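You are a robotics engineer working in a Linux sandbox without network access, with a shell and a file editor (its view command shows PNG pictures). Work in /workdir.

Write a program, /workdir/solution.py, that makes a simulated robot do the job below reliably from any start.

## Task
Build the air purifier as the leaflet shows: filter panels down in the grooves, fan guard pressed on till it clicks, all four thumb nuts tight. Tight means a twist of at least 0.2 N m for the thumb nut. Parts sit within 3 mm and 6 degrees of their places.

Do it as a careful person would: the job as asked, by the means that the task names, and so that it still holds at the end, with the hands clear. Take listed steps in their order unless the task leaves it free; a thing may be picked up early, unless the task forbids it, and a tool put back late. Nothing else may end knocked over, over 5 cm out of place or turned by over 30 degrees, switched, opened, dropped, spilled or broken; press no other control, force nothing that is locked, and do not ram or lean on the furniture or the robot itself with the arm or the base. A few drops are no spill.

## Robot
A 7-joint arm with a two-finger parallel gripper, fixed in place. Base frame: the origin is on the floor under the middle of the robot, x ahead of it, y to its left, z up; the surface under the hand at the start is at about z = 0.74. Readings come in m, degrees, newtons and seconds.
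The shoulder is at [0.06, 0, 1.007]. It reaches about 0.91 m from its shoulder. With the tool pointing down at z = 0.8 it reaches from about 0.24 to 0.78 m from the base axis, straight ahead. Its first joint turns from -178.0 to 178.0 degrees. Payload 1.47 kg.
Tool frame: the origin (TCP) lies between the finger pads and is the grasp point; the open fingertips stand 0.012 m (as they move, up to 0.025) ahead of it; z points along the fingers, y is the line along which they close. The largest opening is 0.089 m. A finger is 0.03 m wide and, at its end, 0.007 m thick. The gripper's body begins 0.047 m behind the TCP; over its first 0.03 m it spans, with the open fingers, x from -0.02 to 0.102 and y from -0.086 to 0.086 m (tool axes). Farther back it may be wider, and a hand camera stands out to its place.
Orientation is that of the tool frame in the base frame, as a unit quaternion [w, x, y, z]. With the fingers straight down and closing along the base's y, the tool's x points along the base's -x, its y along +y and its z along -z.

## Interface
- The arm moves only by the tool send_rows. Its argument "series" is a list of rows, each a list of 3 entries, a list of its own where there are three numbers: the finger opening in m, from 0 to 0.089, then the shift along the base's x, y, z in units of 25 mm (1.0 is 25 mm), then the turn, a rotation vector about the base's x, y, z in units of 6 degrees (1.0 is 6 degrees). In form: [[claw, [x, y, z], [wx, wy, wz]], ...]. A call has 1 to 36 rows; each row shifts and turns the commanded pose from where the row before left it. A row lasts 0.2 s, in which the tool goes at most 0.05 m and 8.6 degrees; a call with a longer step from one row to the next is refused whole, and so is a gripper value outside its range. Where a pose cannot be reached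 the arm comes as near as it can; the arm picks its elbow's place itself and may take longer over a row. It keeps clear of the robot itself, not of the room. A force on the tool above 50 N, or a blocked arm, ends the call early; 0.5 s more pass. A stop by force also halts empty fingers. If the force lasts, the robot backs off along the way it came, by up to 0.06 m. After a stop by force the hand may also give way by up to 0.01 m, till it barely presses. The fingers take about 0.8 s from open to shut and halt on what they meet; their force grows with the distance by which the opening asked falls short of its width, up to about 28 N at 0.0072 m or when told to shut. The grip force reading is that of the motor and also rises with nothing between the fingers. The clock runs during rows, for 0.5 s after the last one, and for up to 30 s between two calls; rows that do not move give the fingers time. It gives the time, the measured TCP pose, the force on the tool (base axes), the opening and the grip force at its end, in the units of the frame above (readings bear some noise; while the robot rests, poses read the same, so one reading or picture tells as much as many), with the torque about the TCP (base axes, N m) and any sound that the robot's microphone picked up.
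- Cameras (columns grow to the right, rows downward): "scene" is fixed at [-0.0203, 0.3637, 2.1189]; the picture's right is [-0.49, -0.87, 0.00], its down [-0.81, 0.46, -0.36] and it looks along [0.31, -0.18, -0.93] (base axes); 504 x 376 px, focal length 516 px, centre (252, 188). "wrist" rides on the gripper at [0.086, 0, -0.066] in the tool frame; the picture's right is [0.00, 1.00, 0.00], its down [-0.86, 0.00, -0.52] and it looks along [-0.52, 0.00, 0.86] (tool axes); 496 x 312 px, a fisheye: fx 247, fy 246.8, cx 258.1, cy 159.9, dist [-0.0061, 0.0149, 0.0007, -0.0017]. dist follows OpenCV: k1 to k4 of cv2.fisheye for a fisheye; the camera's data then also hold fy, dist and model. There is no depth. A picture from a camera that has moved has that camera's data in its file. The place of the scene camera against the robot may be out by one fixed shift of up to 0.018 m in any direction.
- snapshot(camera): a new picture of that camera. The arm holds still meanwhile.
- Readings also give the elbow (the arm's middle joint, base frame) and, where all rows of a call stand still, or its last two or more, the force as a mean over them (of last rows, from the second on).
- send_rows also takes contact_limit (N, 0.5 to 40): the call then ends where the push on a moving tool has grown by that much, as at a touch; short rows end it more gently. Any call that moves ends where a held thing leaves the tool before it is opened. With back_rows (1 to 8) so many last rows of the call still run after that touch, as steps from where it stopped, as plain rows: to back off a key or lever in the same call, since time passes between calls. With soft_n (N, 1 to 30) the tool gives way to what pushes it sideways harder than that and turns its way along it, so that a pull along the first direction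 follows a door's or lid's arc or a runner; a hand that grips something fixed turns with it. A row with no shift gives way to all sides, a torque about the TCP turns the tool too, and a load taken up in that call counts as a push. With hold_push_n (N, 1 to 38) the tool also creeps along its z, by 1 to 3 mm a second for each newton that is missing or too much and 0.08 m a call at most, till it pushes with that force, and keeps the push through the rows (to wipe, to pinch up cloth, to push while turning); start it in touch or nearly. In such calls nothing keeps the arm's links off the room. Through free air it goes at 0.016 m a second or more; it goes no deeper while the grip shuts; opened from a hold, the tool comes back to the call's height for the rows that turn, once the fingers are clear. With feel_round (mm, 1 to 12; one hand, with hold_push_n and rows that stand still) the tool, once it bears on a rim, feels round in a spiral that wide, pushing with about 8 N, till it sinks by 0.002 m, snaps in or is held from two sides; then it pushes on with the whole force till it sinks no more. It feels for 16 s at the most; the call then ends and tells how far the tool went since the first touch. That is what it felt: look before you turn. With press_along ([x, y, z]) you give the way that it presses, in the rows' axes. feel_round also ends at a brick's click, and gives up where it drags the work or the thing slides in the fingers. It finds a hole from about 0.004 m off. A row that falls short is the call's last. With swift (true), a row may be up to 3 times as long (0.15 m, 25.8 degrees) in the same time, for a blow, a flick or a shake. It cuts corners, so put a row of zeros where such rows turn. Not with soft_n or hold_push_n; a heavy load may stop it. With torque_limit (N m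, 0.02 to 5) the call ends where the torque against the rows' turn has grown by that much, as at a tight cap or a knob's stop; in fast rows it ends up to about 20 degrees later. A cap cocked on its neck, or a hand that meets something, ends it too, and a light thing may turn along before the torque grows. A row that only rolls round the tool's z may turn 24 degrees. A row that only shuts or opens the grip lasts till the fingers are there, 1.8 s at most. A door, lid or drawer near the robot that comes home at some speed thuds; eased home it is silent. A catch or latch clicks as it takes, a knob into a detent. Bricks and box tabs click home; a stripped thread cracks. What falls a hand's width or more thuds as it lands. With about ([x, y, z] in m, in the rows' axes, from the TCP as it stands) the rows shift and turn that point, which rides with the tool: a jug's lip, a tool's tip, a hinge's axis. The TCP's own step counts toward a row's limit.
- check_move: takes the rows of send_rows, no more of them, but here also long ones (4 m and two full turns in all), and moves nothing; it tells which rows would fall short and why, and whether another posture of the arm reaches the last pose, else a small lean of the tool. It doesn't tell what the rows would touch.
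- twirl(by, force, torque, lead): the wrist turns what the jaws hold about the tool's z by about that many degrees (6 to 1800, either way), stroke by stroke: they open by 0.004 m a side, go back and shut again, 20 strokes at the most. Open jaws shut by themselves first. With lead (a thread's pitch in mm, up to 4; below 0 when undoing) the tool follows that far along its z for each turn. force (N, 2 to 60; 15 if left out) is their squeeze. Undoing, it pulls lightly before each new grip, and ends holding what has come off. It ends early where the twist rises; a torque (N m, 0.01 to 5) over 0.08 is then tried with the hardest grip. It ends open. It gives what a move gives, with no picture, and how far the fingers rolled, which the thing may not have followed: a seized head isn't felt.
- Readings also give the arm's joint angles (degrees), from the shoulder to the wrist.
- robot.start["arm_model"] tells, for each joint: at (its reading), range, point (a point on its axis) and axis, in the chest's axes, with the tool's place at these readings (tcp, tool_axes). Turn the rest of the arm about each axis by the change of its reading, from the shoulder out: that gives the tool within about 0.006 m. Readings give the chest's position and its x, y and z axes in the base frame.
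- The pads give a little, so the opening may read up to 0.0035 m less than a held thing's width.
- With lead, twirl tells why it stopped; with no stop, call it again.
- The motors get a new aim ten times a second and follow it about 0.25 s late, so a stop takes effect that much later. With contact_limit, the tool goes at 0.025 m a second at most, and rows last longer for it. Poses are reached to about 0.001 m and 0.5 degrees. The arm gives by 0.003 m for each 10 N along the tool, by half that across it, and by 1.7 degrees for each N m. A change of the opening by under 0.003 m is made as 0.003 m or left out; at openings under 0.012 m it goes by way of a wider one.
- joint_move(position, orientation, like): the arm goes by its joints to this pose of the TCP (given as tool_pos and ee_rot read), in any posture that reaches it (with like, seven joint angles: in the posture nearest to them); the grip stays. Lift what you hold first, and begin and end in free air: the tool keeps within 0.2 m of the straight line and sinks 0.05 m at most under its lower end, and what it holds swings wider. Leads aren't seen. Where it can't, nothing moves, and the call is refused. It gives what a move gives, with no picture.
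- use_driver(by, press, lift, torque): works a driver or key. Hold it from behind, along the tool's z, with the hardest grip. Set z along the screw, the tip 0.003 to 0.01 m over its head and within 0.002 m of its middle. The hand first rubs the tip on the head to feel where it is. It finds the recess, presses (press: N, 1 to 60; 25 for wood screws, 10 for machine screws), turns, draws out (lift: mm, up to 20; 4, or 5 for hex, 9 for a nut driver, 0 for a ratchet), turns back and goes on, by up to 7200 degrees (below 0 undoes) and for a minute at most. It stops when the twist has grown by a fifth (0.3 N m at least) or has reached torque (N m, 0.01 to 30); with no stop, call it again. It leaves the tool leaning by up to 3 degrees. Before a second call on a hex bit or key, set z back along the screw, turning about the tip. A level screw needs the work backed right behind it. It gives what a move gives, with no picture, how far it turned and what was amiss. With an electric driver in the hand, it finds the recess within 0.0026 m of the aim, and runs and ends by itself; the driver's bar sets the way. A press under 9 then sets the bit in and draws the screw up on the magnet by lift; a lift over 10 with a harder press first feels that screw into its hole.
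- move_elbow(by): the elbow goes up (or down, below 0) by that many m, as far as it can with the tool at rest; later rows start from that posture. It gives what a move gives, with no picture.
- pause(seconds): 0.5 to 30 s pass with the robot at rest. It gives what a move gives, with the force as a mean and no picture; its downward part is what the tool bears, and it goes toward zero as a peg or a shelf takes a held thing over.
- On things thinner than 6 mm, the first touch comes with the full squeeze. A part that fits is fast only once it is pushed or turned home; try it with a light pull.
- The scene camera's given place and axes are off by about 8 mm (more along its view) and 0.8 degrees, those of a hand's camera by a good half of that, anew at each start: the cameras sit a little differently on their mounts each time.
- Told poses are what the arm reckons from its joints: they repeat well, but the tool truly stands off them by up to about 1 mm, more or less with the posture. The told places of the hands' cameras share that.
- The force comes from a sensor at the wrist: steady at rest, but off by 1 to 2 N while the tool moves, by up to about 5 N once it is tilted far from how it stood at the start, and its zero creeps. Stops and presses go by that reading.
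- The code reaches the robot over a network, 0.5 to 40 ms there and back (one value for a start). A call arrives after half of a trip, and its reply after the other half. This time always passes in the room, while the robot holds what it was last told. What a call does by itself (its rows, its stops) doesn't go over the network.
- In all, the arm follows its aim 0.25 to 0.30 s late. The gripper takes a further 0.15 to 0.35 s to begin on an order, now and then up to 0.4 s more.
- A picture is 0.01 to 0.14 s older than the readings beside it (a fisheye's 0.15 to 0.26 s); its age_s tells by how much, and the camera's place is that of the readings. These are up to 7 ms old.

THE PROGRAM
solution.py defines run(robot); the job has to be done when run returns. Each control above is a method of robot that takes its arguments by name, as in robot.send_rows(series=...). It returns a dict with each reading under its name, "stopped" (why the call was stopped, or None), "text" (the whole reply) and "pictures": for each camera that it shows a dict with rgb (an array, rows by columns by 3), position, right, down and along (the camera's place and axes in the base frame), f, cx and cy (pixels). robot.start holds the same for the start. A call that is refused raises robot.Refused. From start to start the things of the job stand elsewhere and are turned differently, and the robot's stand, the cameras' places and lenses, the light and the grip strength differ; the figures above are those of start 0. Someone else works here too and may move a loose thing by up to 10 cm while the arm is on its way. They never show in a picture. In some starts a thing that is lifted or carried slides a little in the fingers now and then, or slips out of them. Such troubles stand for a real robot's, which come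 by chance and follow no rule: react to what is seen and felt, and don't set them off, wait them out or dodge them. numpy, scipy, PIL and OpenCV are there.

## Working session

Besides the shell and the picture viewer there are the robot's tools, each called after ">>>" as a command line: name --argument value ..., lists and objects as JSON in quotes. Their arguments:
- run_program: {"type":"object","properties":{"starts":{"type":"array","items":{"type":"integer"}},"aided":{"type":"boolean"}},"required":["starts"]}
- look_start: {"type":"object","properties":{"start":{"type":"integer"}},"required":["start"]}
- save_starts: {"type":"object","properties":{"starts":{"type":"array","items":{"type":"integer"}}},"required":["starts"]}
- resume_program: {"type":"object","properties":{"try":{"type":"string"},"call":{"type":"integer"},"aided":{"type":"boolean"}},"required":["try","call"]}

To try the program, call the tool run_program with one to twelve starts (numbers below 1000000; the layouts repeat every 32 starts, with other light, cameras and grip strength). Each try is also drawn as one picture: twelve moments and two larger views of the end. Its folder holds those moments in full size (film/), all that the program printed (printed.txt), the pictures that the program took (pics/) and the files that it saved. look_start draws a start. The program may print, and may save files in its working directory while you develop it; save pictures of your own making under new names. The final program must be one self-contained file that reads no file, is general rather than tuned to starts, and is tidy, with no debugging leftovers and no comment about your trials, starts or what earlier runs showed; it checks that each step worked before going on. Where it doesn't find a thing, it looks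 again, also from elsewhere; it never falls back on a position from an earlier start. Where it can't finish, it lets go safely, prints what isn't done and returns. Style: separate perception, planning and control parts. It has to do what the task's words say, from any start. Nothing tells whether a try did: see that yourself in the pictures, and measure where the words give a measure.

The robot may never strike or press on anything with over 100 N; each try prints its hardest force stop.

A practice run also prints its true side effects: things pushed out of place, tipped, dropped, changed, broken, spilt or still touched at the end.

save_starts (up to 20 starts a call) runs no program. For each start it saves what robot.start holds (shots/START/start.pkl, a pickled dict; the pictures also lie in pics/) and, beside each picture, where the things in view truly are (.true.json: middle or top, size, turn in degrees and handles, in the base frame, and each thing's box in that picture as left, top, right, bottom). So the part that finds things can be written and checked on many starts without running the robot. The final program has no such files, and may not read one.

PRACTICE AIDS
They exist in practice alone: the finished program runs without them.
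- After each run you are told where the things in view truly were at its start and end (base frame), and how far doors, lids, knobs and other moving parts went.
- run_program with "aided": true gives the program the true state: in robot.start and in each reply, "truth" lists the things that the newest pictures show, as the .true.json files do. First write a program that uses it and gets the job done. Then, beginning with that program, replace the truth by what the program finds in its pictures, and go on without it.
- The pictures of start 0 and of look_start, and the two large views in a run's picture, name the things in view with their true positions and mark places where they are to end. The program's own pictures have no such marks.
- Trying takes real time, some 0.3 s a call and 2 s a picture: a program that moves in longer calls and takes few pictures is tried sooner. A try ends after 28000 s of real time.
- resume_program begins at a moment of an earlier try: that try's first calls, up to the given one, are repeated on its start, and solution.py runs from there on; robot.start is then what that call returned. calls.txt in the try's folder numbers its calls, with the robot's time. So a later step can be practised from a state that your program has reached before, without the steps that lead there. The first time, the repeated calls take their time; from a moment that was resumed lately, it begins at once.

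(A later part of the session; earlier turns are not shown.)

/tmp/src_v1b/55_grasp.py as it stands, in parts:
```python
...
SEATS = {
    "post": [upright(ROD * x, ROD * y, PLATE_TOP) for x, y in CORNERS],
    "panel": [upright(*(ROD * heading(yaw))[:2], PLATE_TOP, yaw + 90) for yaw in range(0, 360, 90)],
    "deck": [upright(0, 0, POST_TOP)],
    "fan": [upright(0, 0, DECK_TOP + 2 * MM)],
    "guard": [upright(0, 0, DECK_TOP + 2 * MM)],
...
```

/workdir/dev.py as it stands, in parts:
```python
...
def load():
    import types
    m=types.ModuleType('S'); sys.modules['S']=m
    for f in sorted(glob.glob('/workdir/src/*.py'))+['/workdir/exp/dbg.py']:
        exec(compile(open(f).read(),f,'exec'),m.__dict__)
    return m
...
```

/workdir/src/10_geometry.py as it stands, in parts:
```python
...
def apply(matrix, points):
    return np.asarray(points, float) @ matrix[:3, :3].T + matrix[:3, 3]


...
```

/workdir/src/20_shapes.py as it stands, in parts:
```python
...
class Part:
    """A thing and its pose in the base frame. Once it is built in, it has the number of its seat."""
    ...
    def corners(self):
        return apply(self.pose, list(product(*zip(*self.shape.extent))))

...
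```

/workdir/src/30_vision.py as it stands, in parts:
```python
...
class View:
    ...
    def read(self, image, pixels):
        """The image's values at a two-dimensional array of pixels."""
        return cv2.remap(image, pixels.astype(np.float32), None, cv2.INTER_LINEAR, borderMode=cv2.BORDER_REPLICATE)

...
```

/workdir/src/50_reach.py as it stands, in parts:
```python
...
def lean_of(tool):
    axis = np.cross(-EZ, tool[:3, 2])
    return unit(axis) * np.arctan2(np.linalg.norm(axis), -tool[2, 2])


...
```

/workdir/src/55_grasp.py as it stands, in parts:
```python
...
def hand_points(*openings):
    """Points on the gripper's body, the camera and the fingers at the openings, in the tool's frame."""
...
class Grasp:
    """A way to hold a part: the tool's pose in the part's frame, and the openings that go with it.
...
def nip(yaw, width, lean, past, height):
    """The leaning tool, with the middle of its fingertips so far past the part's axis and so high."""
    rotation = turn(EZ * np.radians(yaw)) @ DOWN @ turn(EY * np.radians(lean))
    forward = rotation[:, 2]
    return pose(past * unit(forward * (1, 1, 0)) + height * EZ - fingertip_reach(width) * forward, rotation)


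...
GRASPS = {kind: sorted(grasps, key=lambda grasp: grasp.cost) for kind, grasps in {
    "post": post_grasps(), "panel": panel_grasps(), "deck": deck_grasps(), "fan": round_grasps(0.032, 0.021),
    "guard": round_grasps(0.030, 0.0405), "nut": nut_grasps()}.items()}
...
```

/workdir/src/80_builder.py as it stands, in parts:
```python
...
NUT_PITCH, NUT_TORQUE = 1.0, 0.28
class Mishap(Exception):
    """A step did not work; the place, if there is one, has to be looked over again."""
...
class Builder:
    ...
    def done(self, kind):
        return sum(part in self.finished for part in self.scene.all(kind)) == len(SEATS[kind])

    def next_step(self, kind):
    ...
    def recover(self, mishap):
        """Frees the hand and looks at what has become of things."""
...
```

```bash
cd /workdir; cat src/55_* src/70_*
```

```text
# ======================================================================================
# Planning: room for the hand, grasps and places
# ======================================================================================

MARGINS = (0.002, 0.005, 0.009, 0.016)
HEADROOM = 0.018          # what the hand and its load keep over everything on their way, besides the margins
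HIGHEST = 1.2
REGRASP_COST = 8.0


def box_points(low, high, step):
    """Points on the faces of a box (mm), in m."""
    axes = [np.linspace(a, b, int(np.ceil(abs(b - a) / step)) + 1) for a, b in zip(low, high)]
    points = np.stack(np.meshgrid(*axes, indexing="ij"), -1).reshape(-1, 3)
    return points[(np.isclose(points, low) | np.isclose(points, high)).any(1)] * MM


@lru_cache(maxsize=None)
def hand_points(*openings):
    """Points on the gripper's body, the camera and the fingers at the openings, in the tool's frame."""
    boxes = [((-20, -50, -47), (20, 50, -77), 9), ((-42, -52, -77), (42, 52, -260), 14),
             ((20, -10, -58), (70, 10, -90), 9), ((68, -17, -47), (103, 17, -90), 9)]
    for opening, sign in product(openings, (1, -1)):
        half, tip = opening / 2 / MM, fingertip_reach(opening) / MM
        boxes += [((-15, sign * half, tip), (15, sign * (half + 8), tip - 18), 6),
                  ((-15, sign * half, tip - 18), (15, sign * (half + 13), tip - 40), 7),
                  ((-18, sign * half, tip - 40), (18, sign * (half + 41), tip - 80), 9)]
    return np.vstack([box_points(*box) for box in boxes])


WRIST_POINTS = 0.06 * unit(box_points((-1, -1, -1), (1, 1, 0), 0.25))


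def swept(tool, points):
    """Points of the tool's frame, and points on the wrist, in the base frame."""
    return np.vstack([apply(tool, points), wrist_centre(tool) + WRIST_POINTS])


def solid_corners(part):
    """Sets of points whose hulls hold the part."""
    shape, ways = part.shape, np.array([heading(angle)[:2] for angle in range(0, 361, 20)])
    solids = [list(product(*zip(low, high))) for low, high in zip(shape.low, shape.high)]
    for x, y, inner, outer, *ends in shape.tubes:
        for sector in [ways[k:k + 2] for k in range(len(ways) - 1)] if inner else [ways]:
            solids.append([[*((x, y) + radius * way), z] for way in sector for radius in (inner, outer) for z in ends])
    return [apply(part.pose, points) for points in solids]


class Relief:
    """The heights of what stands on the table, grown by each of the margins."""

    LOW, SIZE, STEP = np.array([-0.5, -1.0]), (1000, 800), 0.002

    def __init__(self, parts):
        height = np.zeros(self.SIZE, np.float32)
        for points in sorted((s for part in parts for s in solid_corners(part)), key=lambda s: s[:, 2].max()):
            outline = cv2.convexHull(np.round((points[:, :2] - self.LOW) / self.STEP).astype(np.int32))
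            cv2.fillConvexPoly(height, outline, float(points[:, 2].max()))
        self.grown = []
        for margin in MARGINS:
            size = 2 * int(round(margin / self.STEP)) + 1
            grown = cv2.dilate(height, cv2.getStructuringElement(cv2.MORPH_ELLIPSE, (size, size)))
            self.grown.append(np.maximum(grown + min(margin, 0.006), TABLE + 0.0015))

    def overlaps(self, points):
        """How far the points would have to rise to keep each of the margins."""
        cells = np.round((points[:, :2] - self.LOW) / self.STEP).astype(int)
        rows, columns = np.clip(cells[:, ::-1], 0, np.array(self.SIZE) - 1).T
        return np.array([(grown[rows, columns] - points[:, 2]).max() for grown in self.grown])

    def room(self, points):
        """How many of the margins the points keep."""
        return int((self.overlaps(points) < 0).sum())


def plan_route(start, end, wrist, points, relief, loaded):
    """The way between two poses on which the given points of the tool's frame stay well above everything.

    An empty hand goes high; a load is raised no sooner, and kept up no longer, than it has to be.
    """
    def least_height(tool):
        height = TABLE + (0.0 if loaded else 0.125)
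        for _ in range(5):
            lacking = relief.overlaps(swept(at_height(tool, height), points))[-1] + HEADROOM
            if lacking > 0:
                height = min(height + 0.005 * np.ceil(lacking / 0.005), HIGHEST)
        return height

    stations = arc(start, end, wrist)
    needs = np.array([least_height(tool) for tool in stations])
    needs[[0, -1]] = np.maximum(needs[[0, -1]], (start[2, 3], end[2, 3]))
    needs = np.minimum(np.maximum.accumulate(needs), np.maximum.accumulate(needs[::-1])[::-1]) if loaded else needs * 0 + needs.max()
    path, height = [start], start[2, 3]
    for here, there, level in zip(stations, stations[1:], np.maximum(needs[:-1], needs[1:])):
        path += lift(here, height, level) + [at_height(there, level)]
        height = level
    return path + lift(end, height, end[2, 3])


class Grasp:
    """A way to hold a part: the tool's pose in the part's frame, and the openings that go with it.

    A part can be built in only from a firm grasp. From any other it is put down, in the resting pose, and taken anew.
    """

    def __init__(self, hold, width, opening, cost, firm=False, resting=np.eye(4), roll=0.0):
        self.hold, self.width, self.opening, self.cost = hold, width, opening, cost
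        self.firm, self.resting = firm, resting
        self.across = hold[:3, :3] @ turn(-EX * np.radians(roll)) @ EY      # the normal of the faces that are held


def pinch(at, yaw, width, lean=0.0, pad=(0.0, 0.0), roll=0.0):
    """The tool with the fingers' lowest corner at the height of a point, and a spot of the pads over it.

    The tool leans about the line along which the fingers close, the camera upward.
    The spot is given by its x in the tool's frame and its distance from the fingertips.
    """
    rotation = turn(EZ * np.radians(yaw)) @ DOWN @ turn(EY * np.radians(lean)) @ turn(EX * np.radians(roll))
    tip = fingertip_reach(width)
    position = np.asarray(at) - rotation @ (pad[0], 0, tip - pad[1])
    position[2] = at[2] - min((rotation @ (x, 0, tip))[2] for x in (-0.015, 0.015))
    return pose(position, rotation)


def nip(yaw, width, lean, past, height):
    """The leaning tool, with the middle of its fingertips so far past the part's axis and so high."""
    rotation = turn(EZ * np.radians(yaw)) @ DOWN @ turn(EY * np.radians(lean))
    forward = rotation[:, 2]
    return pose(past * unit(forward * (1, 1, 0)) + height * EZ - fingertip_reach(width) * forward, rotation)


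def post_grasps():
    for yaw, lean, twist in product(range(0, 360, 90), range(0, 71, 5), (0, -12, 12, -24, 24)):
        at = (0.062 - 0.010 * np.sin(np.radians(lean))) * EZ
        if not twist:
            yield Grasp(pinch(at, yaw, 0.028, lean, (0, 0.014)), 0.028, 0.044, lean / 20, lean <= 30)
        if lean >= 30:
            grasp = Grasp(pinch(at, yaw + twist, 0.028, lean, (0, 0.008)), 0.028, 0.052, lean / 20 + abs(twist) / 8 + 0.6)
            grasp.across = heading(yaw + 90)
            yield grasp
    for yaw, lean, height in product(range(0, 360, 90), (-60, -45, -30, 55, 65), (0.055, 0.072, 0.040)):
        past = 0.010 - 0.015 * np.cos(np.radians(lean))
        yield Grasp(nip(yaw, 0.028, lean, past, height), 0.028, 0.044, 2 + abs(height - 0.055) * 40)


def panel_grasps():
    for yaw, lean, roll, along in product((0, 180), range(-30, 46, 15), (0, -2, 2, -4, 4, -7, 7), (0, -0.015, 0.015)):
        hold = pinch((along, 0, 0.067 - 0.006 * abs(np.sin(np.radians(lean)))), yaw, 0.012, lean, (0, 0.012), roll)
        yield Grasp(hold, 0.012, 0.028, abs(lean) / 12 + abs(roll) / 1.5 + abs(along) * 80, True, roll=roll)
    for yaw, lean, depth in product((0, 180), (-60, -45, -30, -15, 15, 30, 45, 60), (0.024, 0.014)):
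        hold = nip(yaw, 0.012, lean, depth - 0.056, 0.089 - depth)
        yield Grasp(hold, 0.012, 0.028, 3 + abs(lean) / 30 + (0.024 - depth) * 150)


def deck_grasps():
    for angle, side in product(range(0, 360, 15), (90, -90)):
        at = 0.0471 * heading(angle) + 0.012 * EZ
        yield Grasp(pinch(at, angle + side, 0.005), 0.005, 0.020, abs(wrap(angle, 90)) / 60, True)


def round_grasps(width, lowest):
    for yaw, lean in product(range(0, 360, 15), range(0, 61, 5)):
        hold = pinch(lowest * EZ, yaw, width, lean, (-0.012 * min(1, lean / 45), 0.003 * min(1, lean / 15)))
        yield Grasp(hold, width, width + 0.016, lean / 15, lean == 0)


def nut_grasps():
    """Also those that set a nut up from its side, and that lay one that is upside down on its side."""
    yield from round_grasps(0.026, 0.0035)
    for yaw in range(0, 360, 10):
        yield Grasp(nip(yaw, 0.026, 60, 0.003, 0.015), 0.026, 0.042, 4)
        yield Grasp(nip(yaw, 0.026, -30, -0.0025, 0.010), 0.026, 0.042, 4.5)
        on_side = pose(0.0175 * EZ, turn(-heading(yaw + 90) * np.pi / 2))
        yield Grasp(nip(yaw, 0.026, 155, 0.001, 0.0075), 0.026, 0.042, 4 + REGRASP_COST, resting=on_side)


GRASPS = {kind: sorted(grasps, key=lambda grasp: grasp.cost) for kind, grasps in {
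    "post": post_grasps(), "panel": panel_grasps(), "deck": deck_grasps(), "fan": round_grasps(0.032, 0.021),
    "guard": round_grasps(0.030, 0.0405), "nut": nut_grasps()}.items()}


def way_off(tool):
    """The way in which the fingers leave a part: upward, but along their pads."""
    return unit(EZ - tool[2, 1] * tool[:3, 1])


def backed_off(tool, part, clearance):
    """The tool, moved off the part till the fingertips are so far clear of it."""
    way, tips = way_off(tool), apply(tool, [(x, 0, fingertip_reach(0.02)) for x in (-0.015, 0.015)])
    return drawn_in(shifted(tool, way * ((part.corners @ way).max() + clearance - (tips @ way).min())))


def pose_cost(tool, grasp, relief, rise):
    """What speaks against a pose of the tool that is come to from so much higher up."""
    if not (reachable(tool) and reachable(shifted(tool, rise * EZ))):
        return np.inf
    room = relief.room(swept(tool, hand_points(grasp.width, grasp.opening)))
    stretch = ramp(span(tool), LONGEST - 0.015, LONGEST)
    return (np.inf, 6.0, 2.0, 0.6, 0.0)[room] + (wrist_angle(tool) / 120) ** 4 + stretch + 2 * (1 + tool[2, 2])


def best_placing(kind, hold, grasp, places, relief):
    """The cheapest way to put a held part on one of the places: its cost, the place's number and the turn."""
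    options = [(pose_cost(place @ upright(0, 0, 0, yaw) @ hold, grasp, relief, ENTRY[kind] + 0.015), number, yaw)
               for number, place in places.items() for yaw in range(0, 360, SYMMETRY[kind])]
    return min(options, default=(np.inf, None, 0))


def plan_grasp(part, places, relief):
    """The cheapest grasp, with its cost and the part's pose that it goes with."""
    best = np.inf, None, part.pose
    for grasp, twin in product(GRASPS[part.kind], part.twins()):
        if grasp.cost >= best[0]:
            break
        cost = grasp.cost + pose_cost(twin @ grasp.hold, grasp, relief, 0.035)
        if cost < best[0]:
            onward = best_placing(part.kind, grasp.hold, grasp, places, relief)[0] if grasp.firm else np.inf
            best = min(best, (cost + min(onward, REGRASP_COST), grasp, twin), key=lambda option: option[0])
    return best


def free_spot(part, hold, grasp, spots, relief):
    """A pose on the table, well within reach, to put a held part down in."""
    low, high = part.shape.extent
    around = apply(grasp.resting, box_points(low / MM - (14, 14, 0), high / MM + (14, 14, 0), 12)) * (1, 1, 0) + 0.005 * EZ
    turned = tool_yaw(part.pose @ hold) - tool_yaw(grasp.resting @ hold) - bearing(part.position)
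    options = []
    for spot, yaw in product([spot for spot in spots if 0.3 < radius_of(spot) < 0.68], range(-180, 180, 30)):
        frame = upright(*spot, TABLE, turned + bearing(spot) + yaw)
        room = relief.room(apply(frame, around))
        if room:
            cost = pose_cost(frame @ grasp.resting @ hold, grasp, relief, 0.035) + 1.5 * (len(MARGINS) - room)
            cost += 4 * gap(spot, part.position) + abs(yaw) / 150 + 40 * max(radius_of(spot) - 0.6, 0)
            options.append((cost, frame @ grasp.resting))
    cost, place = min(options, key=lambda option: option[0], default=(np.inf, None))
    return place if cost < np.inf else None


def squeezed(part, tool, grasp):
    """The part's pose once the fingers have closed on it, which turns it to their faces and centres it."""
    closing, middle = tool[:3, 1], apply(grasp.hold, (fingertip_reach(grasp.width) - 0.01) * EZ)
    pivot = apply(part.pose, middle)
    rotation = turn(np.cross(part.pose[:3, :3] @ grasp.across, closing))
    return pose(pivot + closing * ((tool[:3, 3] - pivot) @ closing), rotation) @ pose(-pivot) @ part.pose


def star(radius, points, twists):
    """Strokes that pass close by a centre: their ends (x, y), each with a turn in degrees."""
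    step = 180 - 360 / points
    return [np.array([*radius * heading(k * step)[:2], twists[k % len(twists)]]) for k in range(points)]


STROKES = (star(0.0012, 12, (0,)) + star(0.0016, 12, (0.4, 0.4, 0.4, -0.4, -0.4, -0.4))
           + star(0.0024, 16, (0, 0, 0.8, 0.8, 0, 0, -0.8, -0.8)) + star(0.0038, 20, (0,)))

# ======================================================================================
# Control: the arm, the gripper and the wrist camera
# ======================================================================================

OPEN = 0.089


class Arm:
    """Sends poses as rows and keeps track of the pose that the robot has been told."""

    def __init__(self, robot):
        self.robot, self.reading = robot, robot.start
        self.aim, self.checks = self.tool, 1
        self.opening, self.sounds = OPEN, []
        self.mount = Mount(inverse(self.tool) @ camera_pose(robot.start["pictures"]["wrist"]))

    @property
    def tool(self):
        w, x, y, z = self.reading["ee_rot"]
        return pose(self.reading["tool_pos"], Rotation.from_quat([x, y, z, w]).as_matrix())

    @property
    def width(self):
        return self.reading["width"]

    @property
    def force(self):
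        return np.array(self.reading.get("mean force", self.reading["ft_force"]))

    @property
    def wrist(self):
        """The hand's turn from the middle of its range, on the side where the last joint is."""
        joint = self.reading["joint angles"][6]
        return wrap(wrist_angle(self.aim) + joint) - joint

    def look(self):
        return View(self.robot.snapshot(camera="wrist")["pictures"]["wrist"], self.mount, self.width)

    def follow(self, poses, rest=0, **options):
        """Goes through the poses and rests for some rows; tells why it was stopped, if it was."""
        poses = list(poses)
        poses += [poses[-1] if poses else self.aim] * rest
        for first in range(0, len(poses), 36):
            rows, aims = [], [self.aim]
            for target in poses[first:first + 36]:
                shift = np.round(target[:3, 3] - aims[-1][:3, 3], 4)
                rotation = np.round(np.degrees(rotvec(target @ inverse(aims[-1]))), 1)
                if np.abs(shift).max() < 1.5e-4 and np.abs(rotation).max() < 0.15:
                    shift, rotation = np.zeros(3), np.zeros(3)
                rows.append([float(self.opening), (shift / 0.025).tolist(), (rotation / 6).tolist()])
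                aims.append(pose(aims[-1][:3, 3] + shift, turn(np.radians(rotation)) @ aims[-1][:3, :3]))
            self.reading = self.robot.send_rows(series=rows, **options)
            self.aim, stopped = aims[-1], self.reading["stopped"]
            self.sounds.append(str(self.reading.get("heard", "")))
            touch = re.match(r"stopped in row (\d+).*lies on the row's line", stopped or "")
            if "soft_n" in options or "hold_push_n" in options or (stopped and not touch):
                self.lose_track()
            elif touch:
                self.aim = nearest_between(aims[int(touch[1]) - 1], aims[int(touch[1])], self.tool)
            elif "out of reach" in self.reading["text"]:
                self.lose_track()
            if stopped:
                return stopped
        return None

    def lose_track(self):
        self.aim, self.checks = self.tool, 0

    def regain_track(self):
        """In free air the tool stands where it was told to, which corrects the record of that."""
        self.checks = min(self.checks + 1, 3)
        off = self.tool @ inverse(self.aim)
        self.aim = pose(self.aim[:3, 3] + (self.tool[:3, 3] - self.aim[:3, 3]) / self.checks,
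                        turn(rotvec(off) / self.checks) @ self.aim[:3, :3])

    def move(self, target, step=0.03, rest=1, **options):
        """A straight move in free air."""
        stopped = self.follow(line(self.aim, target, step), rest, **options)
        self.regain_track()
        return stopped

    def travel(self, path):
        """Follows a path through free air, and puts the elbow back up if it has swung aside."""
        poses = [step for a, b in zip(path, path[1:]) for step in line(a, b, 0.03, 8.3)]
        stopped = self.follow(poses, rest=2)
        if not stopped:
            self.regain_track()
            aside = (np.array(self.reading["elbow"]) - SHOULDER) @ heading(bearing(self.aim[:3, 3]) + 90)
            if abs(aside) > 0.16:
                trace(" elbow", np.array(self.reading["elbow"]) * 1000, aside)  #dbg
                self.reading = self.robot.move_elbow(by=0.2)
                trace("   now", np.array(self.reading["elbow"]) * 1000, diff(self.tool, self.aim))  #dbg
        return stopped

    def lower(self, way, limit=3.0):
        """Goes straight down by so much, or till the push grows by the limit; tells if it touched."""
        return self.follow(line(self.aim, shifted(self.aim, -way * EZ), 0.002), contact_limit=limit)

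    def grip(self, opening):
        if opening != self.opening:
            self.opening = opening
            self.follow([], rest=2)

    def twirl(self, **options):
        self.reading = self.robot.twirl(**options)
        self.lose_track()
        self.opening = self.width
        return self.reading["stopped"]
```

```bash
cd /workdir; cat src/80_* src/99_*; cat dev.py
```

```text
# ======================================================================================
# Control: looking round, picking, carrying and building in
# ======================================================================================

NAMES = {"post": "corner posts", "panel": "filter panels", "deck": "fan deck", "fan": "fan unit",
         "guard": "fan guard", "nut": "thumb nuts"}          # in the leaflet's order
LOOKOUTS = ((0.48, 1.08), (0.56, 1.03), (0.38, 1.12))        # radius and height of the hand, for one survey after another
WHOLE_TABLE = (-0.35, -0.85), (1.05, 1.0)
LIGHT_PUSH, HARDEST_PRESS = 3.0, 44.0
STIFFNESS = np.array([6000.0, 6000.0, 2400.0])               # of the arm, in N/m
NUT_PITCH, NUT_TORQUE = 1.0, 0.28


class Mishap(Exception):
    """A step did not work; the place, if there is one, has to be looked over again."""

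    def __init__(self, message, place=None):
        super().__init__(message)
        self.place = place


class Load:
    """A part in the hand: the grasp that was planned, and the tool's true pose in the part's frame."""

    def __init__(self, part, grasp, hold):
        self.part, self.grasp, self.hold = part, grasp, hold

    def at(self, tool):
        return self.part.at(tool @ inverse(self.hold))


class Builder:
    def __init__(self, robot):
        self.arm, self.scene, self.load = Arm(robot), Scene(), None
        self.finished, self.surveys = [], 0

    # ---------------------------------------------------------------- moving and looking

    def relief(self, but=None):
        return Relief(self.scene.without(but) + self.scene.racks)

    def look(self):
        view = self.arm.look()
        if self.load:
            view.carried.append(self.load.at(view.tool))
        return view

    def check_load(self):
        if self.load and self.arm.width < 0.5 * self.load.grasp.width:
            lost, self.load = self.load.at(self.arm.tool), None
            raise Mishap(f"the {lost.kind} has slipped out of the fingers", lost.middle)

    def go(self, target):
        """Takes the hand, with its load, to a pose over the table."""
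        points = hand_points(round(self.arm.width, 3))
        if self.load:
            low, high = self.load.part.shape.extent
            points = np.vstack([points, apply(inverse(self.load.hold), box_points(low / MM, high / MM, 12))])
        stopped = self.arm.travel(plan_route(self.arm.aim, drawn_in(target), self.arm.wrist, points, self.relief(), bool(self.load)))
        trace(" go", state(self.arm, stopped))  #dbg
        self.check_load()
        if stopped:
            raise Mishap(f"the arm was stopped on its way: {stopped}", self.arm.tool[:3, 3])

    def look_from(self, angle, radius, height, wrist):
        self.go(tool_down(at_bearing(angle, radius, height), angle + 180 + wrist))
        if not self.load:
            self.arm.grip(OPEN)
        return self.look()

    def sweep(self, radius, height):
        """Pictures of the whole table, taken on the way to one end of it and then to the other."""
        angle, way, views = bearing(self.arm.aim[:3, 3]), -np.sign(self.arm.wrist) or 1.0, []
        for way in (way, -way):
            for _ in range(10):
                views.append(self.look_from(angle, radius, height, -90 * way))
                self.scene.palette.learn(views[-1])
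                ahead = [at_bearing(angle + way * more, out, TABLE) for more in (22, 26, 30) for out in np.arange(0.35, 0.8, 0.04)]
                if not self.scene.palette.table_shows(views[-1], np.array(ahead)) or abs(angle + 18 * way) > 115:
                    break
                angle += 18 * way
        return views

    def look_round(self, place):
        """Pictures of a place from four sides."""
        angle, radius, way = bearing(place), radius_of(place), np.sign(self.arm.wrist) or 1.0
        return [self.look_from(angle + side * np.degrees(back / max(radius, 0.4)), np.clip(radius + out, 0.3, 0.6), 1.03, 90 * side)
                for side, back, out in ((way, 0.12, -0.06), (way, -0.02, 0.06), (-way, -0.02, 0.06), (-way, 0.12, -0.06))]

    def calibrate(self, base):
        """Finds how the camera truly sits by looking at the base from four sides; no views if it is not the base."""
        way, mount = np.sign(self.arm.wrist) or 1.0, self.arm.mount
        views = [self.look_from(bearing(base.position), radius_of(base.position), 0.985, way * wrist)
                 for wrist in (130, 45, -45, -130)]
        fit = Fit([base], views, (), (20, 14, 8, 5, 3, 2), mount=mount)
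        trace("calibration", fit.agreement, six(mount.error), versus(base))  #dbg
        if fit.agreement > 0.7:
            return views
        mount.error = np.eye(4)
        return []

    def survey(self):
        """Looks over the whole table, each time from elsewhere, for the parts that are not known."""
        scene, views = self.scene, self.sweep(*LOOKOUTS[self.surveys % len(LOOKOUTS)])
        self.surveys += 1
        if scene.missing("base"):
            for base in find(Atlas(views, scene.palette, *WHOLE_TABLE), "base", 3, least=0.3):
                close = self.calibrate(base) if scene.missing("base") and 0.25 < radius_of(base.position) < 0.66 else []
                if close:
                    scene.parts.append(base)
                    scene.places.append(base.position[:2])
                    views += close
        if scene.missing("base"):
            raise Mishap("the base was not found")
        scene.take_in(views, *WHOLE_TABLE)
        trace("found", [(part.kind, versus(part)[9:24]) for part in scene.parts])  #dbg

    def review(self, place):
        """Looks again at what stands round a place."""
        views = self.look_round(place)
        if gap(place, self.scene.base.position) < 0.25:
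            self.scene.find_assembly(views)
        self.scene.take_in(views, place - 0.36, place + 0.36)

    def locate_assembly(self, view):
        """Corrects the pose of what is built so far, with more pictures if the one does not fix it."""
        views, over = [view], self.arm.aim
        aside = 0.07 * over[:3, 1] * np.sign((self.scene.base.position - over[:3, 3]) @ over[:3, 1] + 1e-6)
        for side in (1, -1, 0):
            if self.scene.correct_assembly(views, 0.0003):
                return
            if side:
                self.go(shifted(over, side * aside + 0.04 * EZ))
                views.append(self.look())
        if not self.scene.find_assembly(views + self.look_round(self.scene.base.position)):
            raise Mishap("the base is not where it was", self.scene.base.position)

    def locate_load(self):
        """Takes a picture and corrects how the part sits in the hand; returns the picture."""
        self.check_load()
        view = self.look()
        self.load.hold = inverse(self.scene.fit_held(view)) @ view.tool
        return view

    # ---------------------------------------------------------------- picking and putting down

    def choose(self, kind):
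        """The loose part of the kind to take next, and the grasp for it. One that lies on the base comes first."""
        options = []
        for part in self.scene.loose(kind):
            cost, grasp, part.pose = plan_grasp(part, self.scene.free_seats(kind), self.relief(but=part))
            options.append((cost - 100 * (gap(part.middle, self.scene.base.position) < 0.11), grasp, part))
        cost, grasp, part = min(options, key=lambda option: option[0])
        trace(kind, cost, part.position * 1000, "tilt", tilt_of(part.pose), "lean", grasp and np.degrees(lean_of(part.pose @ grasp.hold)))  #dbg
        if grasp is None:
            raise Mishap(f"no {kind} can be reached", part.position)
        return part, grasp

    def pick(self, part, grasp):
        arm, scene = self.arm, self.scene

        def over(clearance):
            return backed_off(part.pose @ grasp.hold, part, clearance)

        def give_up(reason):
            arm.grip(grasp.opening)
            arm.move(over(0.02), step=0.01)
            raise Mishap(f"the fingers did not {reason} the {part.kind}", part.position)

        arm.grip(grasp.opening)
        self.go(over(0.014))
        if not scene.confirm(part, [self.look()], (10, 6, 3, 2)):
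            raise Mishap(f"the {part.kind} is not where it was", part.position)
        arm.move(over(0.006), rest=0)
        stopped = arm.follow(line(arm.aim, part.pose @ grasp.hold, 0.004), rest=1, contact_limit=4)
        trace(" down", state(arm, stopped))  #dbg
        if stopped or scene.confirm(part, [self.look()]) is False:
            give_up("get round")
        arm.grip(0.0)
        trace(" shut", state(arm))  #dbg
        if not -0.004 < arm.width - grasp.width < 0.005:
            give_up("close on")
        scene.parts.remove(part)
        self.load = Load(part, grasp, inverse(squeezed(part, arm.tool, grasp)) @ arm.tool)
        trace("  hold", diff(self.load.hold, grasp.hold), versus(self.load.at(arm.tool)))  #dbg

    def let_go(self, place):
        """Opens the fingers, draws them off and takes the part as standing at the place."""
        arm, part, grasp = self.arm, self.load.part, self.load.grasp
        self.load, part.pose = None, place
        self.scene.parts.append(part)
        arm.grip(grasp.opening)
        arm.move(backed_off(arm.aim, part, 0.02), step=0.01)
        return part

    def put_down(self):
        """Stands the load on a free spot of the table, well within reach."""
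        arm, load = self.arm, self.load
        place = free_spot(load.at(arm.tool), load.hold, load.grasp, self.scene.spots(), self.relief())
        if place is None:
            raise Mishap(f"there is no free spot for the {load.part.kind}")
        self.go(shifted(place @ load.hold, 0.025 * EZ))
        self.locate_load()
        arm.move(shifted(place @ load.hold, 0.012 * EZ))
        stopped = arm.lower(0.022)
        trace(" put down", state(arm, stopped))  #dbg
        self.check_load()
        self.let_go(shifted(place, (TABLE - load.part.at(place).corners[:, 2].min()) * EZ))

    # ---------------------------------------------------------------- building in

    def insert(self):
        """Carries the load to the best free seat and lowers it in."""
        arm, scene, load, kind = self.arm, self.scene, self.load, self.load.part.kind
        cost, seat, yaw = best_placing(kind, load.hold, load.grasp, scene.free_seats(kind), self.relief())
        if cost == np.inf:
            return self.put_down()

        def place():
            return scene.free_seats(kind)[seat] @ upright(0, 0, RESTS_AT[kind], yaw)

        def over(clearance):
            return shifted(place() @ load.hold, (ENTRY[kind] - RESTS_AT[kind] + clearance) * EZ)

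        self.go(over(0.022))
        self.locate_assembly(self.locate_load())
        if gap(arm.aim[:3, 3], over(0)[:3, 3]) > 0.02:
            self.go(over(0.022))
        arm.move(over(0.010))
        self.locate_load()
        arm.move(over(0.004), rest=3)
        if not self.work_in(place()):
            arm.move(shifted(arm.aim, (over(0.02)[2, 3] - arm.aim[2, 3]) * EZ), step=0.004)
            raise Mishap(f"the {kind} did not go in", scene.base.position)
        part = self.let_go(place())
        part.seat = seat
        self.inspect(part)

    def work_in(self, place):
        """Lowers the load onto its place. Where it catches, slides it about under a light push till it sinks."""
        arm, load = self.arm, self.load
        unloaded, lowest, centre, stroke = arm.force, np.inf, np.zeros(3), 0
        while stroke < len(STROKES):
            if arm.force[2] - unloaded[2] < LIGHT_PUSH / 2:
                stopped = arm.lower(load.at(arm.aim).position[2] - place[2, 3] + 0.004)
                trace(" lowered", state(arm, stopped))  #dbg
            self.check_load()
            aimed = inverse(place) @ load.at(arm.aim).pose
            if arm.tool[2, 3] < lowest - 0.002:
                lowest, centre, stroke = arm.tool[2, 3], np.array([*aimed[:2, 3], yaw_of(aimed)]), 0
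            if stroke % 8 == 0:
                self.locate_load()
                height = load.at(arm.tool).corners[::2, 2].max() - place[2, 3]
                trace(" height", height * 1000, "centre", centre * (1000, 1000, 1))  #dbg
                if height < 0.0028 and (load.part.kind != "nut" or self.held_sideways()):
                    return True
            x, y, yaw = centre + STROKES[stroke]
            target = place @ upright(x, y, 0, yaw) @ load.hold
            self.slide(target, unloaded)
            centre[:2] += 0.5 * ((arm.aim[:3, 3] - target[:3, 3]) @ place[:3, :2])
            stroke += 1
        return False

    def slide(self, target, unloaded):
        """Slides the load to a pose over the target under a light push, and gives way to what blocks it."""
        arm, load = self.arm, self.load
        deeper = (LIGHT_PUSH - arm.force[2] + unloaded[2]) / STIFFNESS[2]
        if abs(deeper) > 0.0004:
            arm.follow([shifted(arm.aim, -np.clip(deeper, -0.002, 0.0015) * EZ)])
        target = shifted(target, (load.at(arm.aim).position[2] - load.at(target).position[2]) * EZ)
        stopped = arm.follow(line(arm.aim, target, 0.0006, 0.3), rest=2, contact_limit=3.5)
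        sideways = (arm.force - unloaded) * (1, 1, 0)
        trace("  slide", arm.force - unloaded, state(arm, stopped))  #dbg
        if np.linalg.norm(sideways) > 2.5:
            arm.follow([shifted(arm.aim, sideways / STIFFNESS)], rest=2)

    def held_sideways(self):
        """Whether something holds the load from two sides, as a rod does a nut."""
        arm, middle, pushes = self.arm, self.arm.aim, []
        for side in (1, -1):
            arm.follow(line(arm.aim, shifted(middle, side * 0.0016 * middle[:3, 1]), 0.0006), rest=3)
            pushes.append(arm.force @ middle[:3, 1])
        arm.follow(line(arm.aim, middle, 0.0006), rest=2)
        trace("  sideways", np.array(pushes), state(arm))  #dbg
        return pushes[1] - pushes[0] > 4.0

    def inspect(self, part):
        """Checks that a part sits in its place, from more sides if one picture does not show so."""
        views = [self.look()]
        self.scene.correct_assembly(views, 0.0005)
        if self.scene.sits(part, views):
            return
        views = self.look_round(part.position)
        self.scene.correct_assembly(views, 0.0005)
        if not self.scene.sits(part, views):
            self.scene.parts.remove(part)
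            raise Mishap(f"the {part.kind} does not sit in its place", part.position)

    def come_over(self, part, height):
        """Takes the upright hand to a height over a built-in part, turned as suits the arm, and finds the part anew."""
        arm, grasp = self.arm, GRASPS[part.kind][0]
        if gap(arm.aim[:3, 3], part.position) > 0.005:
            yaw = best_placing(part.kind, grasp.hold, grasp, {0: part.pose}, self.relief(but=part))[2]
            self.go(backed_off(part.pose @ upright(0, 0, 0, yaw) @ grasp.hold, part, 0.02))
            arm.grip(grasp.opening)
            self.scene.correct_assembly([self.look()], 0.0005)
        return tool_down(part.position + height * EZ, tool_yaw(arm.aim))

    def press(self, guard):
        """Presses on the guard's knob, harder and harder, till it clicks."""
        arm = self.arm
        knob = self.come_over(guard, guard.shape.extent[1][2] + fingertip_reach(0.0))
        arm.grip(0.0)
        arm.move(shifted(knob, 0.008 * EZ), rest=3)
        unloaded = arm.force
        arm.sounds.clear()
        arm.lower(0.012, 4)
        for _ in range(30):
            push = arm.force - unloaded
            trace(" press", state(arm))  #dbg
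            if any(arm.sounds) or push[2] > HARDEST_PRESS or (arm.reading["stopped"] and push[2] > 20):
                break
            arm.follow([shifted(arm.aim, push * (1, 1, 0) / STIFFNESS - EZ * (0.003 if push[2] < 30 else 0.0015))], rest=2)
        arm.move(shifted(knob, 0.03 * EZ), step=0.008)
        if not any(arm.sounds):
            raise Mishap("the guard did not click")

    def tighten(self, nut):
        """Screws down a nut that sits on its rod, till the twist has risen to the torque."""
        arm, stopped = self.arm, None
        arm.grip(GRASPS["nut"][0].opening)
        round_it = self.come_over(nut, fingertip_reach(0.026) + 0.0035)
        arm.move(shifted(round_it, 0.018 * EZ))
        if arm.follow(line(arm.aim, round_it, 0.004), rest=1, contact_limit=4):
            arm.move(shifted(round_it, 0.03 * EZ), step=0.01)
            raise Mishap("the fingers did not get round the nut", nut.position)
        for _ in range(5):
            if not stopped:
                stopped = arm.twirl(by=1440, lead=NUT_PITCH, torque=NUT_TORQUE)
                trace(" twirl", arm.reading["fingers rolled"], arm.reading["strokes"], state(arm), stopped)  #dbg
        arm.grip(GRASPS["nut"][0].opening)
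        arm.move(shifted(arm.aim, 0.035 * EZ), step=0.01)
        if "rose to the torque" not in (stopped or ""):
            self.scene.parts.remove(nut)
            raise Mishap(f"the nut did not get tight: {stopped}", nut.position)

    def fasten(self, part):
        """Presses or screws home a part that needs it, and checks that it has gone down."""
        if part.kind in ("guard", "nut"):
            (self.press if part.kind == "guard" else self.tighten)(part)
            part.pose = shifted(part.pose, -RESTS_AT[part.kind] * EZ)
            self.inspect(part)
        self.finished.append(part)

    # ---------------------------------------------------------------- the whole job

    def done(self, kind):
        return sum(part in self.finished for part in self.scene.all(kind)) == len(SEATS[kind])

    def next_step(self, kind):
        scene = self.scene
        checkpoint(self, kind)  #dbg
        unfastened = [part for part in scene.all(kind) if part.seat is not None and part not in self.finished]
        if unfastened:
            self.fasten(unfastened[0])
        elif not scene.loose(kind):
            self.survey()
            if not scene.loose(kind) and scene.free_seats(kind):
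                raise Mishap(f"no {kind} was found")
        else:
            part, grasp = self.choose(kind)
            self.pick(part, grasp)
            (self.insert if grasp.firm else self.put_down)()

    def recover(self, mishap):
        """Frees the hand and looks at what has become of things."""
        trace("MISHAP", mishap)  #dbg
        try:
            if self.load:
                self.put_down()
            if mishap.place is not None and not self.scene.missing("base"):
                self.review(mishap.place)
        except Mishap as further:
            if self.load:
                raise
            self.recover(further)

    def build(self):
        for kind in NAMES:
            mishaps = 0
            while not self.done(kind):
                try:
                    self.next_step(kind)
                except Mishap as mishap:
                    mishaps += 1
                    if mishaps > 8:
                        raise
                    self.recover(mishap)
        self.go(shifted(self.arm.aim, 0.1 * EZ))


def run(robot):
    builder = Builder(robot)
    try:
        builder.build()
    except Mishap as mishap:
        print("Not finished:", mishap)
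import pickle, numpy as np, cv2
from PIL import Image
def sheet(ims, path, cols=2, scale=2, gain=1.0):
    ims=[cv2.resize(np.clip(i.astype(np.float32)*gain,0,255).astype(np.uint8),None,fx=scale,fy=scale,interpolation=cv2.INTER_CUBIC) if scale!=1 else i for i in ims]
    h=max(i.shape[0] for i in ims); w=max(i.shape[1] for i in ims)
    rows=(len(ims)+cols-1)//cols
    W=np.zeros((rows*h,cols*w,3),np.uint8)
    for k,i in enumerate(ims):
        W[(k//cols)*h:(k//cols)*h+i.shape[0],(k%cols)*w:(k%cols)*w+i.shape[1]]=i
    Image.fromarray(W).save(path)

import glob, sys
def load():
    import types
    m=types.ModuleType('S'); sys.modules['S']=m
    for f in sorted(glob.glob('/workdir/src/*.py'))+['/workdir/exp/dbg.py']:
        exec(compile(open(f).read(),f,'exec'),m.__dict__)
    return m
KIND={'purifier base':'base','corner post':'post','filter panel':'panel','fan deck':'deck','fan unit':'fan','fan guard':'guard','thumb nut':'nut'}
def truth_parts(S,truth):
    return [S.Part(KIND[t['name']],S.upright(t['centre'][0],t['centre'][1],t['foot_top_z'][0],t['yaw'])) for t in truth if t['name'] in KIND]
def overlay(S,view,parts,others=None,scale=3,reach=3,gain=1.0,crop=None):
    im=cv2.resize(np.clip(view.rgb*gain,0,255).astype(np.uint8),None,fx=scale,fy=scale,interpolation=cv2.INTER_CUBIC)
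    for p in parts:
        pts,px,n,look=S.visible_edges(view,p,parts if others is None else others)
        if not len(px): continue
        off,ok=S.find_edges(view,px,n,look,reach)
        for q,o,k in zip(px,off,ok):
            c=(0,255,0) if k and abs(o)<0.8 else ((255,160,0) if k else (255,0,0))
            cv2.circle(im,tuple(int(v) for v in np.round(((q+0.5)*scale-0.5)*8)),10,c,-1,cv2.LINE_AA,3)
    if crop is not None:
        im=im[crop[1]*scale:crop[3]*scale,crop[0]*scale:crop[2]*scale]
    return im

def logged(S,d):
    G=pickle.load(open(glob.glob(f'/workdir/runs/{d}/log.pkl')[0],'rb')); m=S.Mount(G['told']); m.error=G['error']; out={}
    for e in G['log']:
        P=[]
        for k,p,seat in e['parts']:
            q=S.Part(k,p); q.seat=seat; P.append(q)
        T=e['told']; v=S.View(dict(G['pic'],rgb=e['rgb'],position=T[:3,3],right=T[:3,0],down=T[:3,1],along=T[:3,2]),m,e['width'])
        v.carried+=[S.Part(k,p) for k,p in e['held']]; v.parts=P; v.truth=e['truth']; out[e['call']]=v
    return out
```

```bash
cd /workdir; python - <<'E'
import dev,numpy as np
S=dev.load()
for kind in S.GRASPS:
    bad=[]
    for g in S.GRASPS[kind]:
        pts=S.apply(g.resting@g.hold,S.hand_points(g.width,g.opening))
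        low=(S.Part(kind,g.resting).corners[:,2].min())
        if pts[:,2].min()-low<0.0015: bad.append((round(np.degrees(np.linalg.norm(S.lean_of(g.resting@g.hold)))),round((pts[:,2].min()-low)*1000,1),round(g.cost,1)))
    print(kind,len(S.GRASPS[kind]),sorted(set(bad)))
E
```

```text
post 300 [(60, np.float64(-13.3), 2.6)]
panel 284 []
deck 48 []
fan 312 []
guard 312 []
nut 420 [(65, np.float64(-1.3), 12.0), (65, np.float64(0.8), 12.0)]
```

```bash
cd /workdir; python - <<'E'
import re
p='src/55_grasp.py'; s=open(p).read()
s=s.replace("""    for yaw, lean, height in product(range(0, 360, 90), (-60, -45, -30, 55, 65), (0.055, 0.072, 0.040)):
        past = 0.010 - 0.015 * np.cos(np.radians(lean))
        yield Grasp(nip(yaw, 0.028, lean, past, height), 0.028, 0.044, 2 + abs(height - 0.055) * 40)
""","""    for yaw, lean, height in product(range(0, 360, 90), (-60, -45, -30, 55, 65), (0.055, 0.072, 0.040)):
        if lean > -60 or height > 0.05:
            past = 0.010 - 0.015 * np.cos(np.radians(lean))
            yield Grasp(nip(yaw, 0.028, lean, past, height), 0.028, 0.044, 2 + abs(height - 0.055) * 40)
""")
open(p,'w').write(s)
p='src/80_builder.py'; s=open(p).read()
s=s.replace("""            mishaps = 0
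            while not self.done(kind):
                try:
                    self.next_step(kind)
                except Mishap as mishap:
                    mishaps += 1
                    if mishaps > 8:
                        raise
                    self.recover(mishap)
""","""            steps, last = 0, "it took too many steps"
            while not self.done(kind):
                steps += 1
                if steps > 3 * len(SEATS[kind]) + SPARE_STEPS:
                    raise Mishap(last)
                try:
                    self.next_step(kind)
                except Mishap as mishap:
                    last = str(mishap)
                    self.recover(mishap)
""")
s=s.replace("NUT_PITCH, NUT_TORQUE = 1.0, 0.28\n","NUT_PITCH, NUT_TORQUE = 1.0, 0.28\nSPARE_STEPS = 12\n")
open(p,'w').write(s)
E
python build.py exp/dbg.py; python -c "import solution"
```

```text
(no output)
```

>>> run_program --starts '[9,1]' --aided true

```text
start 9: the program ran to its end; ended at 1445 s after 465 calls; force stops 0; side effects: none; picture: runs/016_start9/film.png
truly, at the start (base frame, m): purifier base middle [0.478, 0.077, 0.807], turned 8.0 degrees; corner post middle [0.365, 0.383, 0.785], turned 160.0 degrees; corner post middle [0.62, 0.373, 0.785], turned 164.0 degrees; corner post middle [0.513, 0.382, 0.785], turned 60.0 degrees; corner post middle [0.597, 0.427, 0.785], turned 6.0 degrees; filter panel middle [0.322, 0.269, 0.794], turned -94.0 degrees; filter panel middle [0.382, 0.265, 0.794], turned -94.0 degrees; filter panel middle [0.442, 0.261, 0.794], turned -94.0 degrees; filter panel middle [0.502, 0.257, 0.794], turned -94.0 degrees; fan deck middle [0.551, -0.216, 0.755], turned -88.0 degrees; fan unit middle [0.354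, -0.127, 0.756], turned 83.0 degrees; fan guard middle [0.347, -0.27, 0.766], turned -80.0 degrees; thumb nut middle [0.689, -0.372, 0.748], turned 146.0 degrees; thumb nut middle [0.538, -0.369, 0.748], turned 36.0 degrees; thumb nut middle [0.654, -0.441, 0.748], turned 22.0 degrees; thumb nut middle [0.708, -0.237, 0.748], turned -78.0 degrees
truly, at the end (base frame, m): purifier base middle [0.477, 0.077, 0.807], turned 9.0 degrees; corner post middle [0.552, 0.022, 0.81], turned 98.0 degrees; corner post middle [0.403, 0.133, 0.81], turned 99.0 degrees; corner post middle [0.422, 0.003, 0.81], turned 8.0 degrees; filter panel middle [0.487, 0.013, 0.809], turned -171.0 degrees; filter panel middle [0.467, 0.143, 0.809], turned -172.0 degrees; filter panel middle [0.412, 0.068, 0.809], turned -81.0 degrees; fan deck middle [0.476, 0.078, 0.87], turned -82.0 degrees; fan unit middle [0.477, 0.078, 0.881], turned 91.0 degrees; fan guard middle [0.476, 0.078, 0.891], turned -12.0 degrees; thumb nut middle [0.552, 0.022, 0.871], turned 177.0 degrees; thumb nut middle [0.402, 0.133, 0.871], turned 66.0 degrees; thumb nut middle [0.533, 0.152, 0.871], turned 76.0 degrees; thumb nut middle [0.422, 0.002, 0.871], turned -48.0 degrees; filter holder middle [0.412, 0.263, 0.754], turned -94.0 degrees; leaflet middle [0.783, 0.111, 0.873], turned -89.0 degrees

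start 1: the program ran to its end; ended at 1600 s after 599 calls; force stops 0; side effects: none; picture: runs/016_start1/film.png
truly, at the start (base frame, m): purifier base middle [0.508, 0.08, 0.807], turned 98.0 degrees; corner post middle [0.319, 0.155, 0.785], turned 122.0 degrees; corner post middle [0.738, 0.352, 0.785], turned 138.0 degrees; corner post middle [0.383, 0.541, 0.785], turned 52.0 degrees; corner post middle [0.451, 0.482, 0.785], turned -85.0 degrees; filter panel middle [0.401, 0.375, 0.794], turned -122.0 degrees; filter panel middle [0.452, 0.344, 0.794], turned -122.0 degrees; filter panel middle [0.503, 0.312, 0.794], turned -122.0 degrees; filter panel middle [0.554, 0.28, 0.794], turned -122.0 degrees; fan deck middle [0.544, -0.135, 0.755], turned -87.0 degrees; fan unit middle [0.377, -0.079, 0.756], turned -90.0 degrees; fan guard middle [0.34, -0.22, 0.766], turned -117.0 degrees; thumb nut middle [0.6, -0.317, 0.748], turned 97.0 degrees; thumb nut middle [0.525, -0.27, 0.748], turned -73.0 degrees; thumb nut middle [0.543, -0.332, 0.748], turned -148.0 degrees; thumb nut middle [0.399, -0.365, 0.748], turned 176.0 degrees
truly, at the end (base frame, m): purifier base middle [0.508, 0.08, 0.807], turned 98.0 degrees; corner post middle [0.433, 0.136, 0.81], turned 99.0 degrees; filter panel middle [0.443, 0.07, 0.809], turned -82.0 degrees; fan deck middle [0.507, 0.08, 0.87], turned -82.0 degrees; fan unit middle [0.508, 0.079, 0.881], turned -82.0 degrees; fan guard middle [0.507, 0.08, 0.891], turned -79.0 degrees; thumb nut middle [0.564, 0.154, 0.871], turned 100.0 degrees; thumb nut middle [0.582, 0.024, 0.871], turned -53.0 degrees; thumb nut middle [0.451, 0.006, 0.871], turned -128.0 degrees; thumb nut middle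 [0.434, 0.137, 0.871], turned -129.0 degrees; leaflet middle [0.777, 0.069, 0.873], turned -83.0 degrees; filter holder middle [0.477, 0.328, 0.754], turned -122.0 degrees
```

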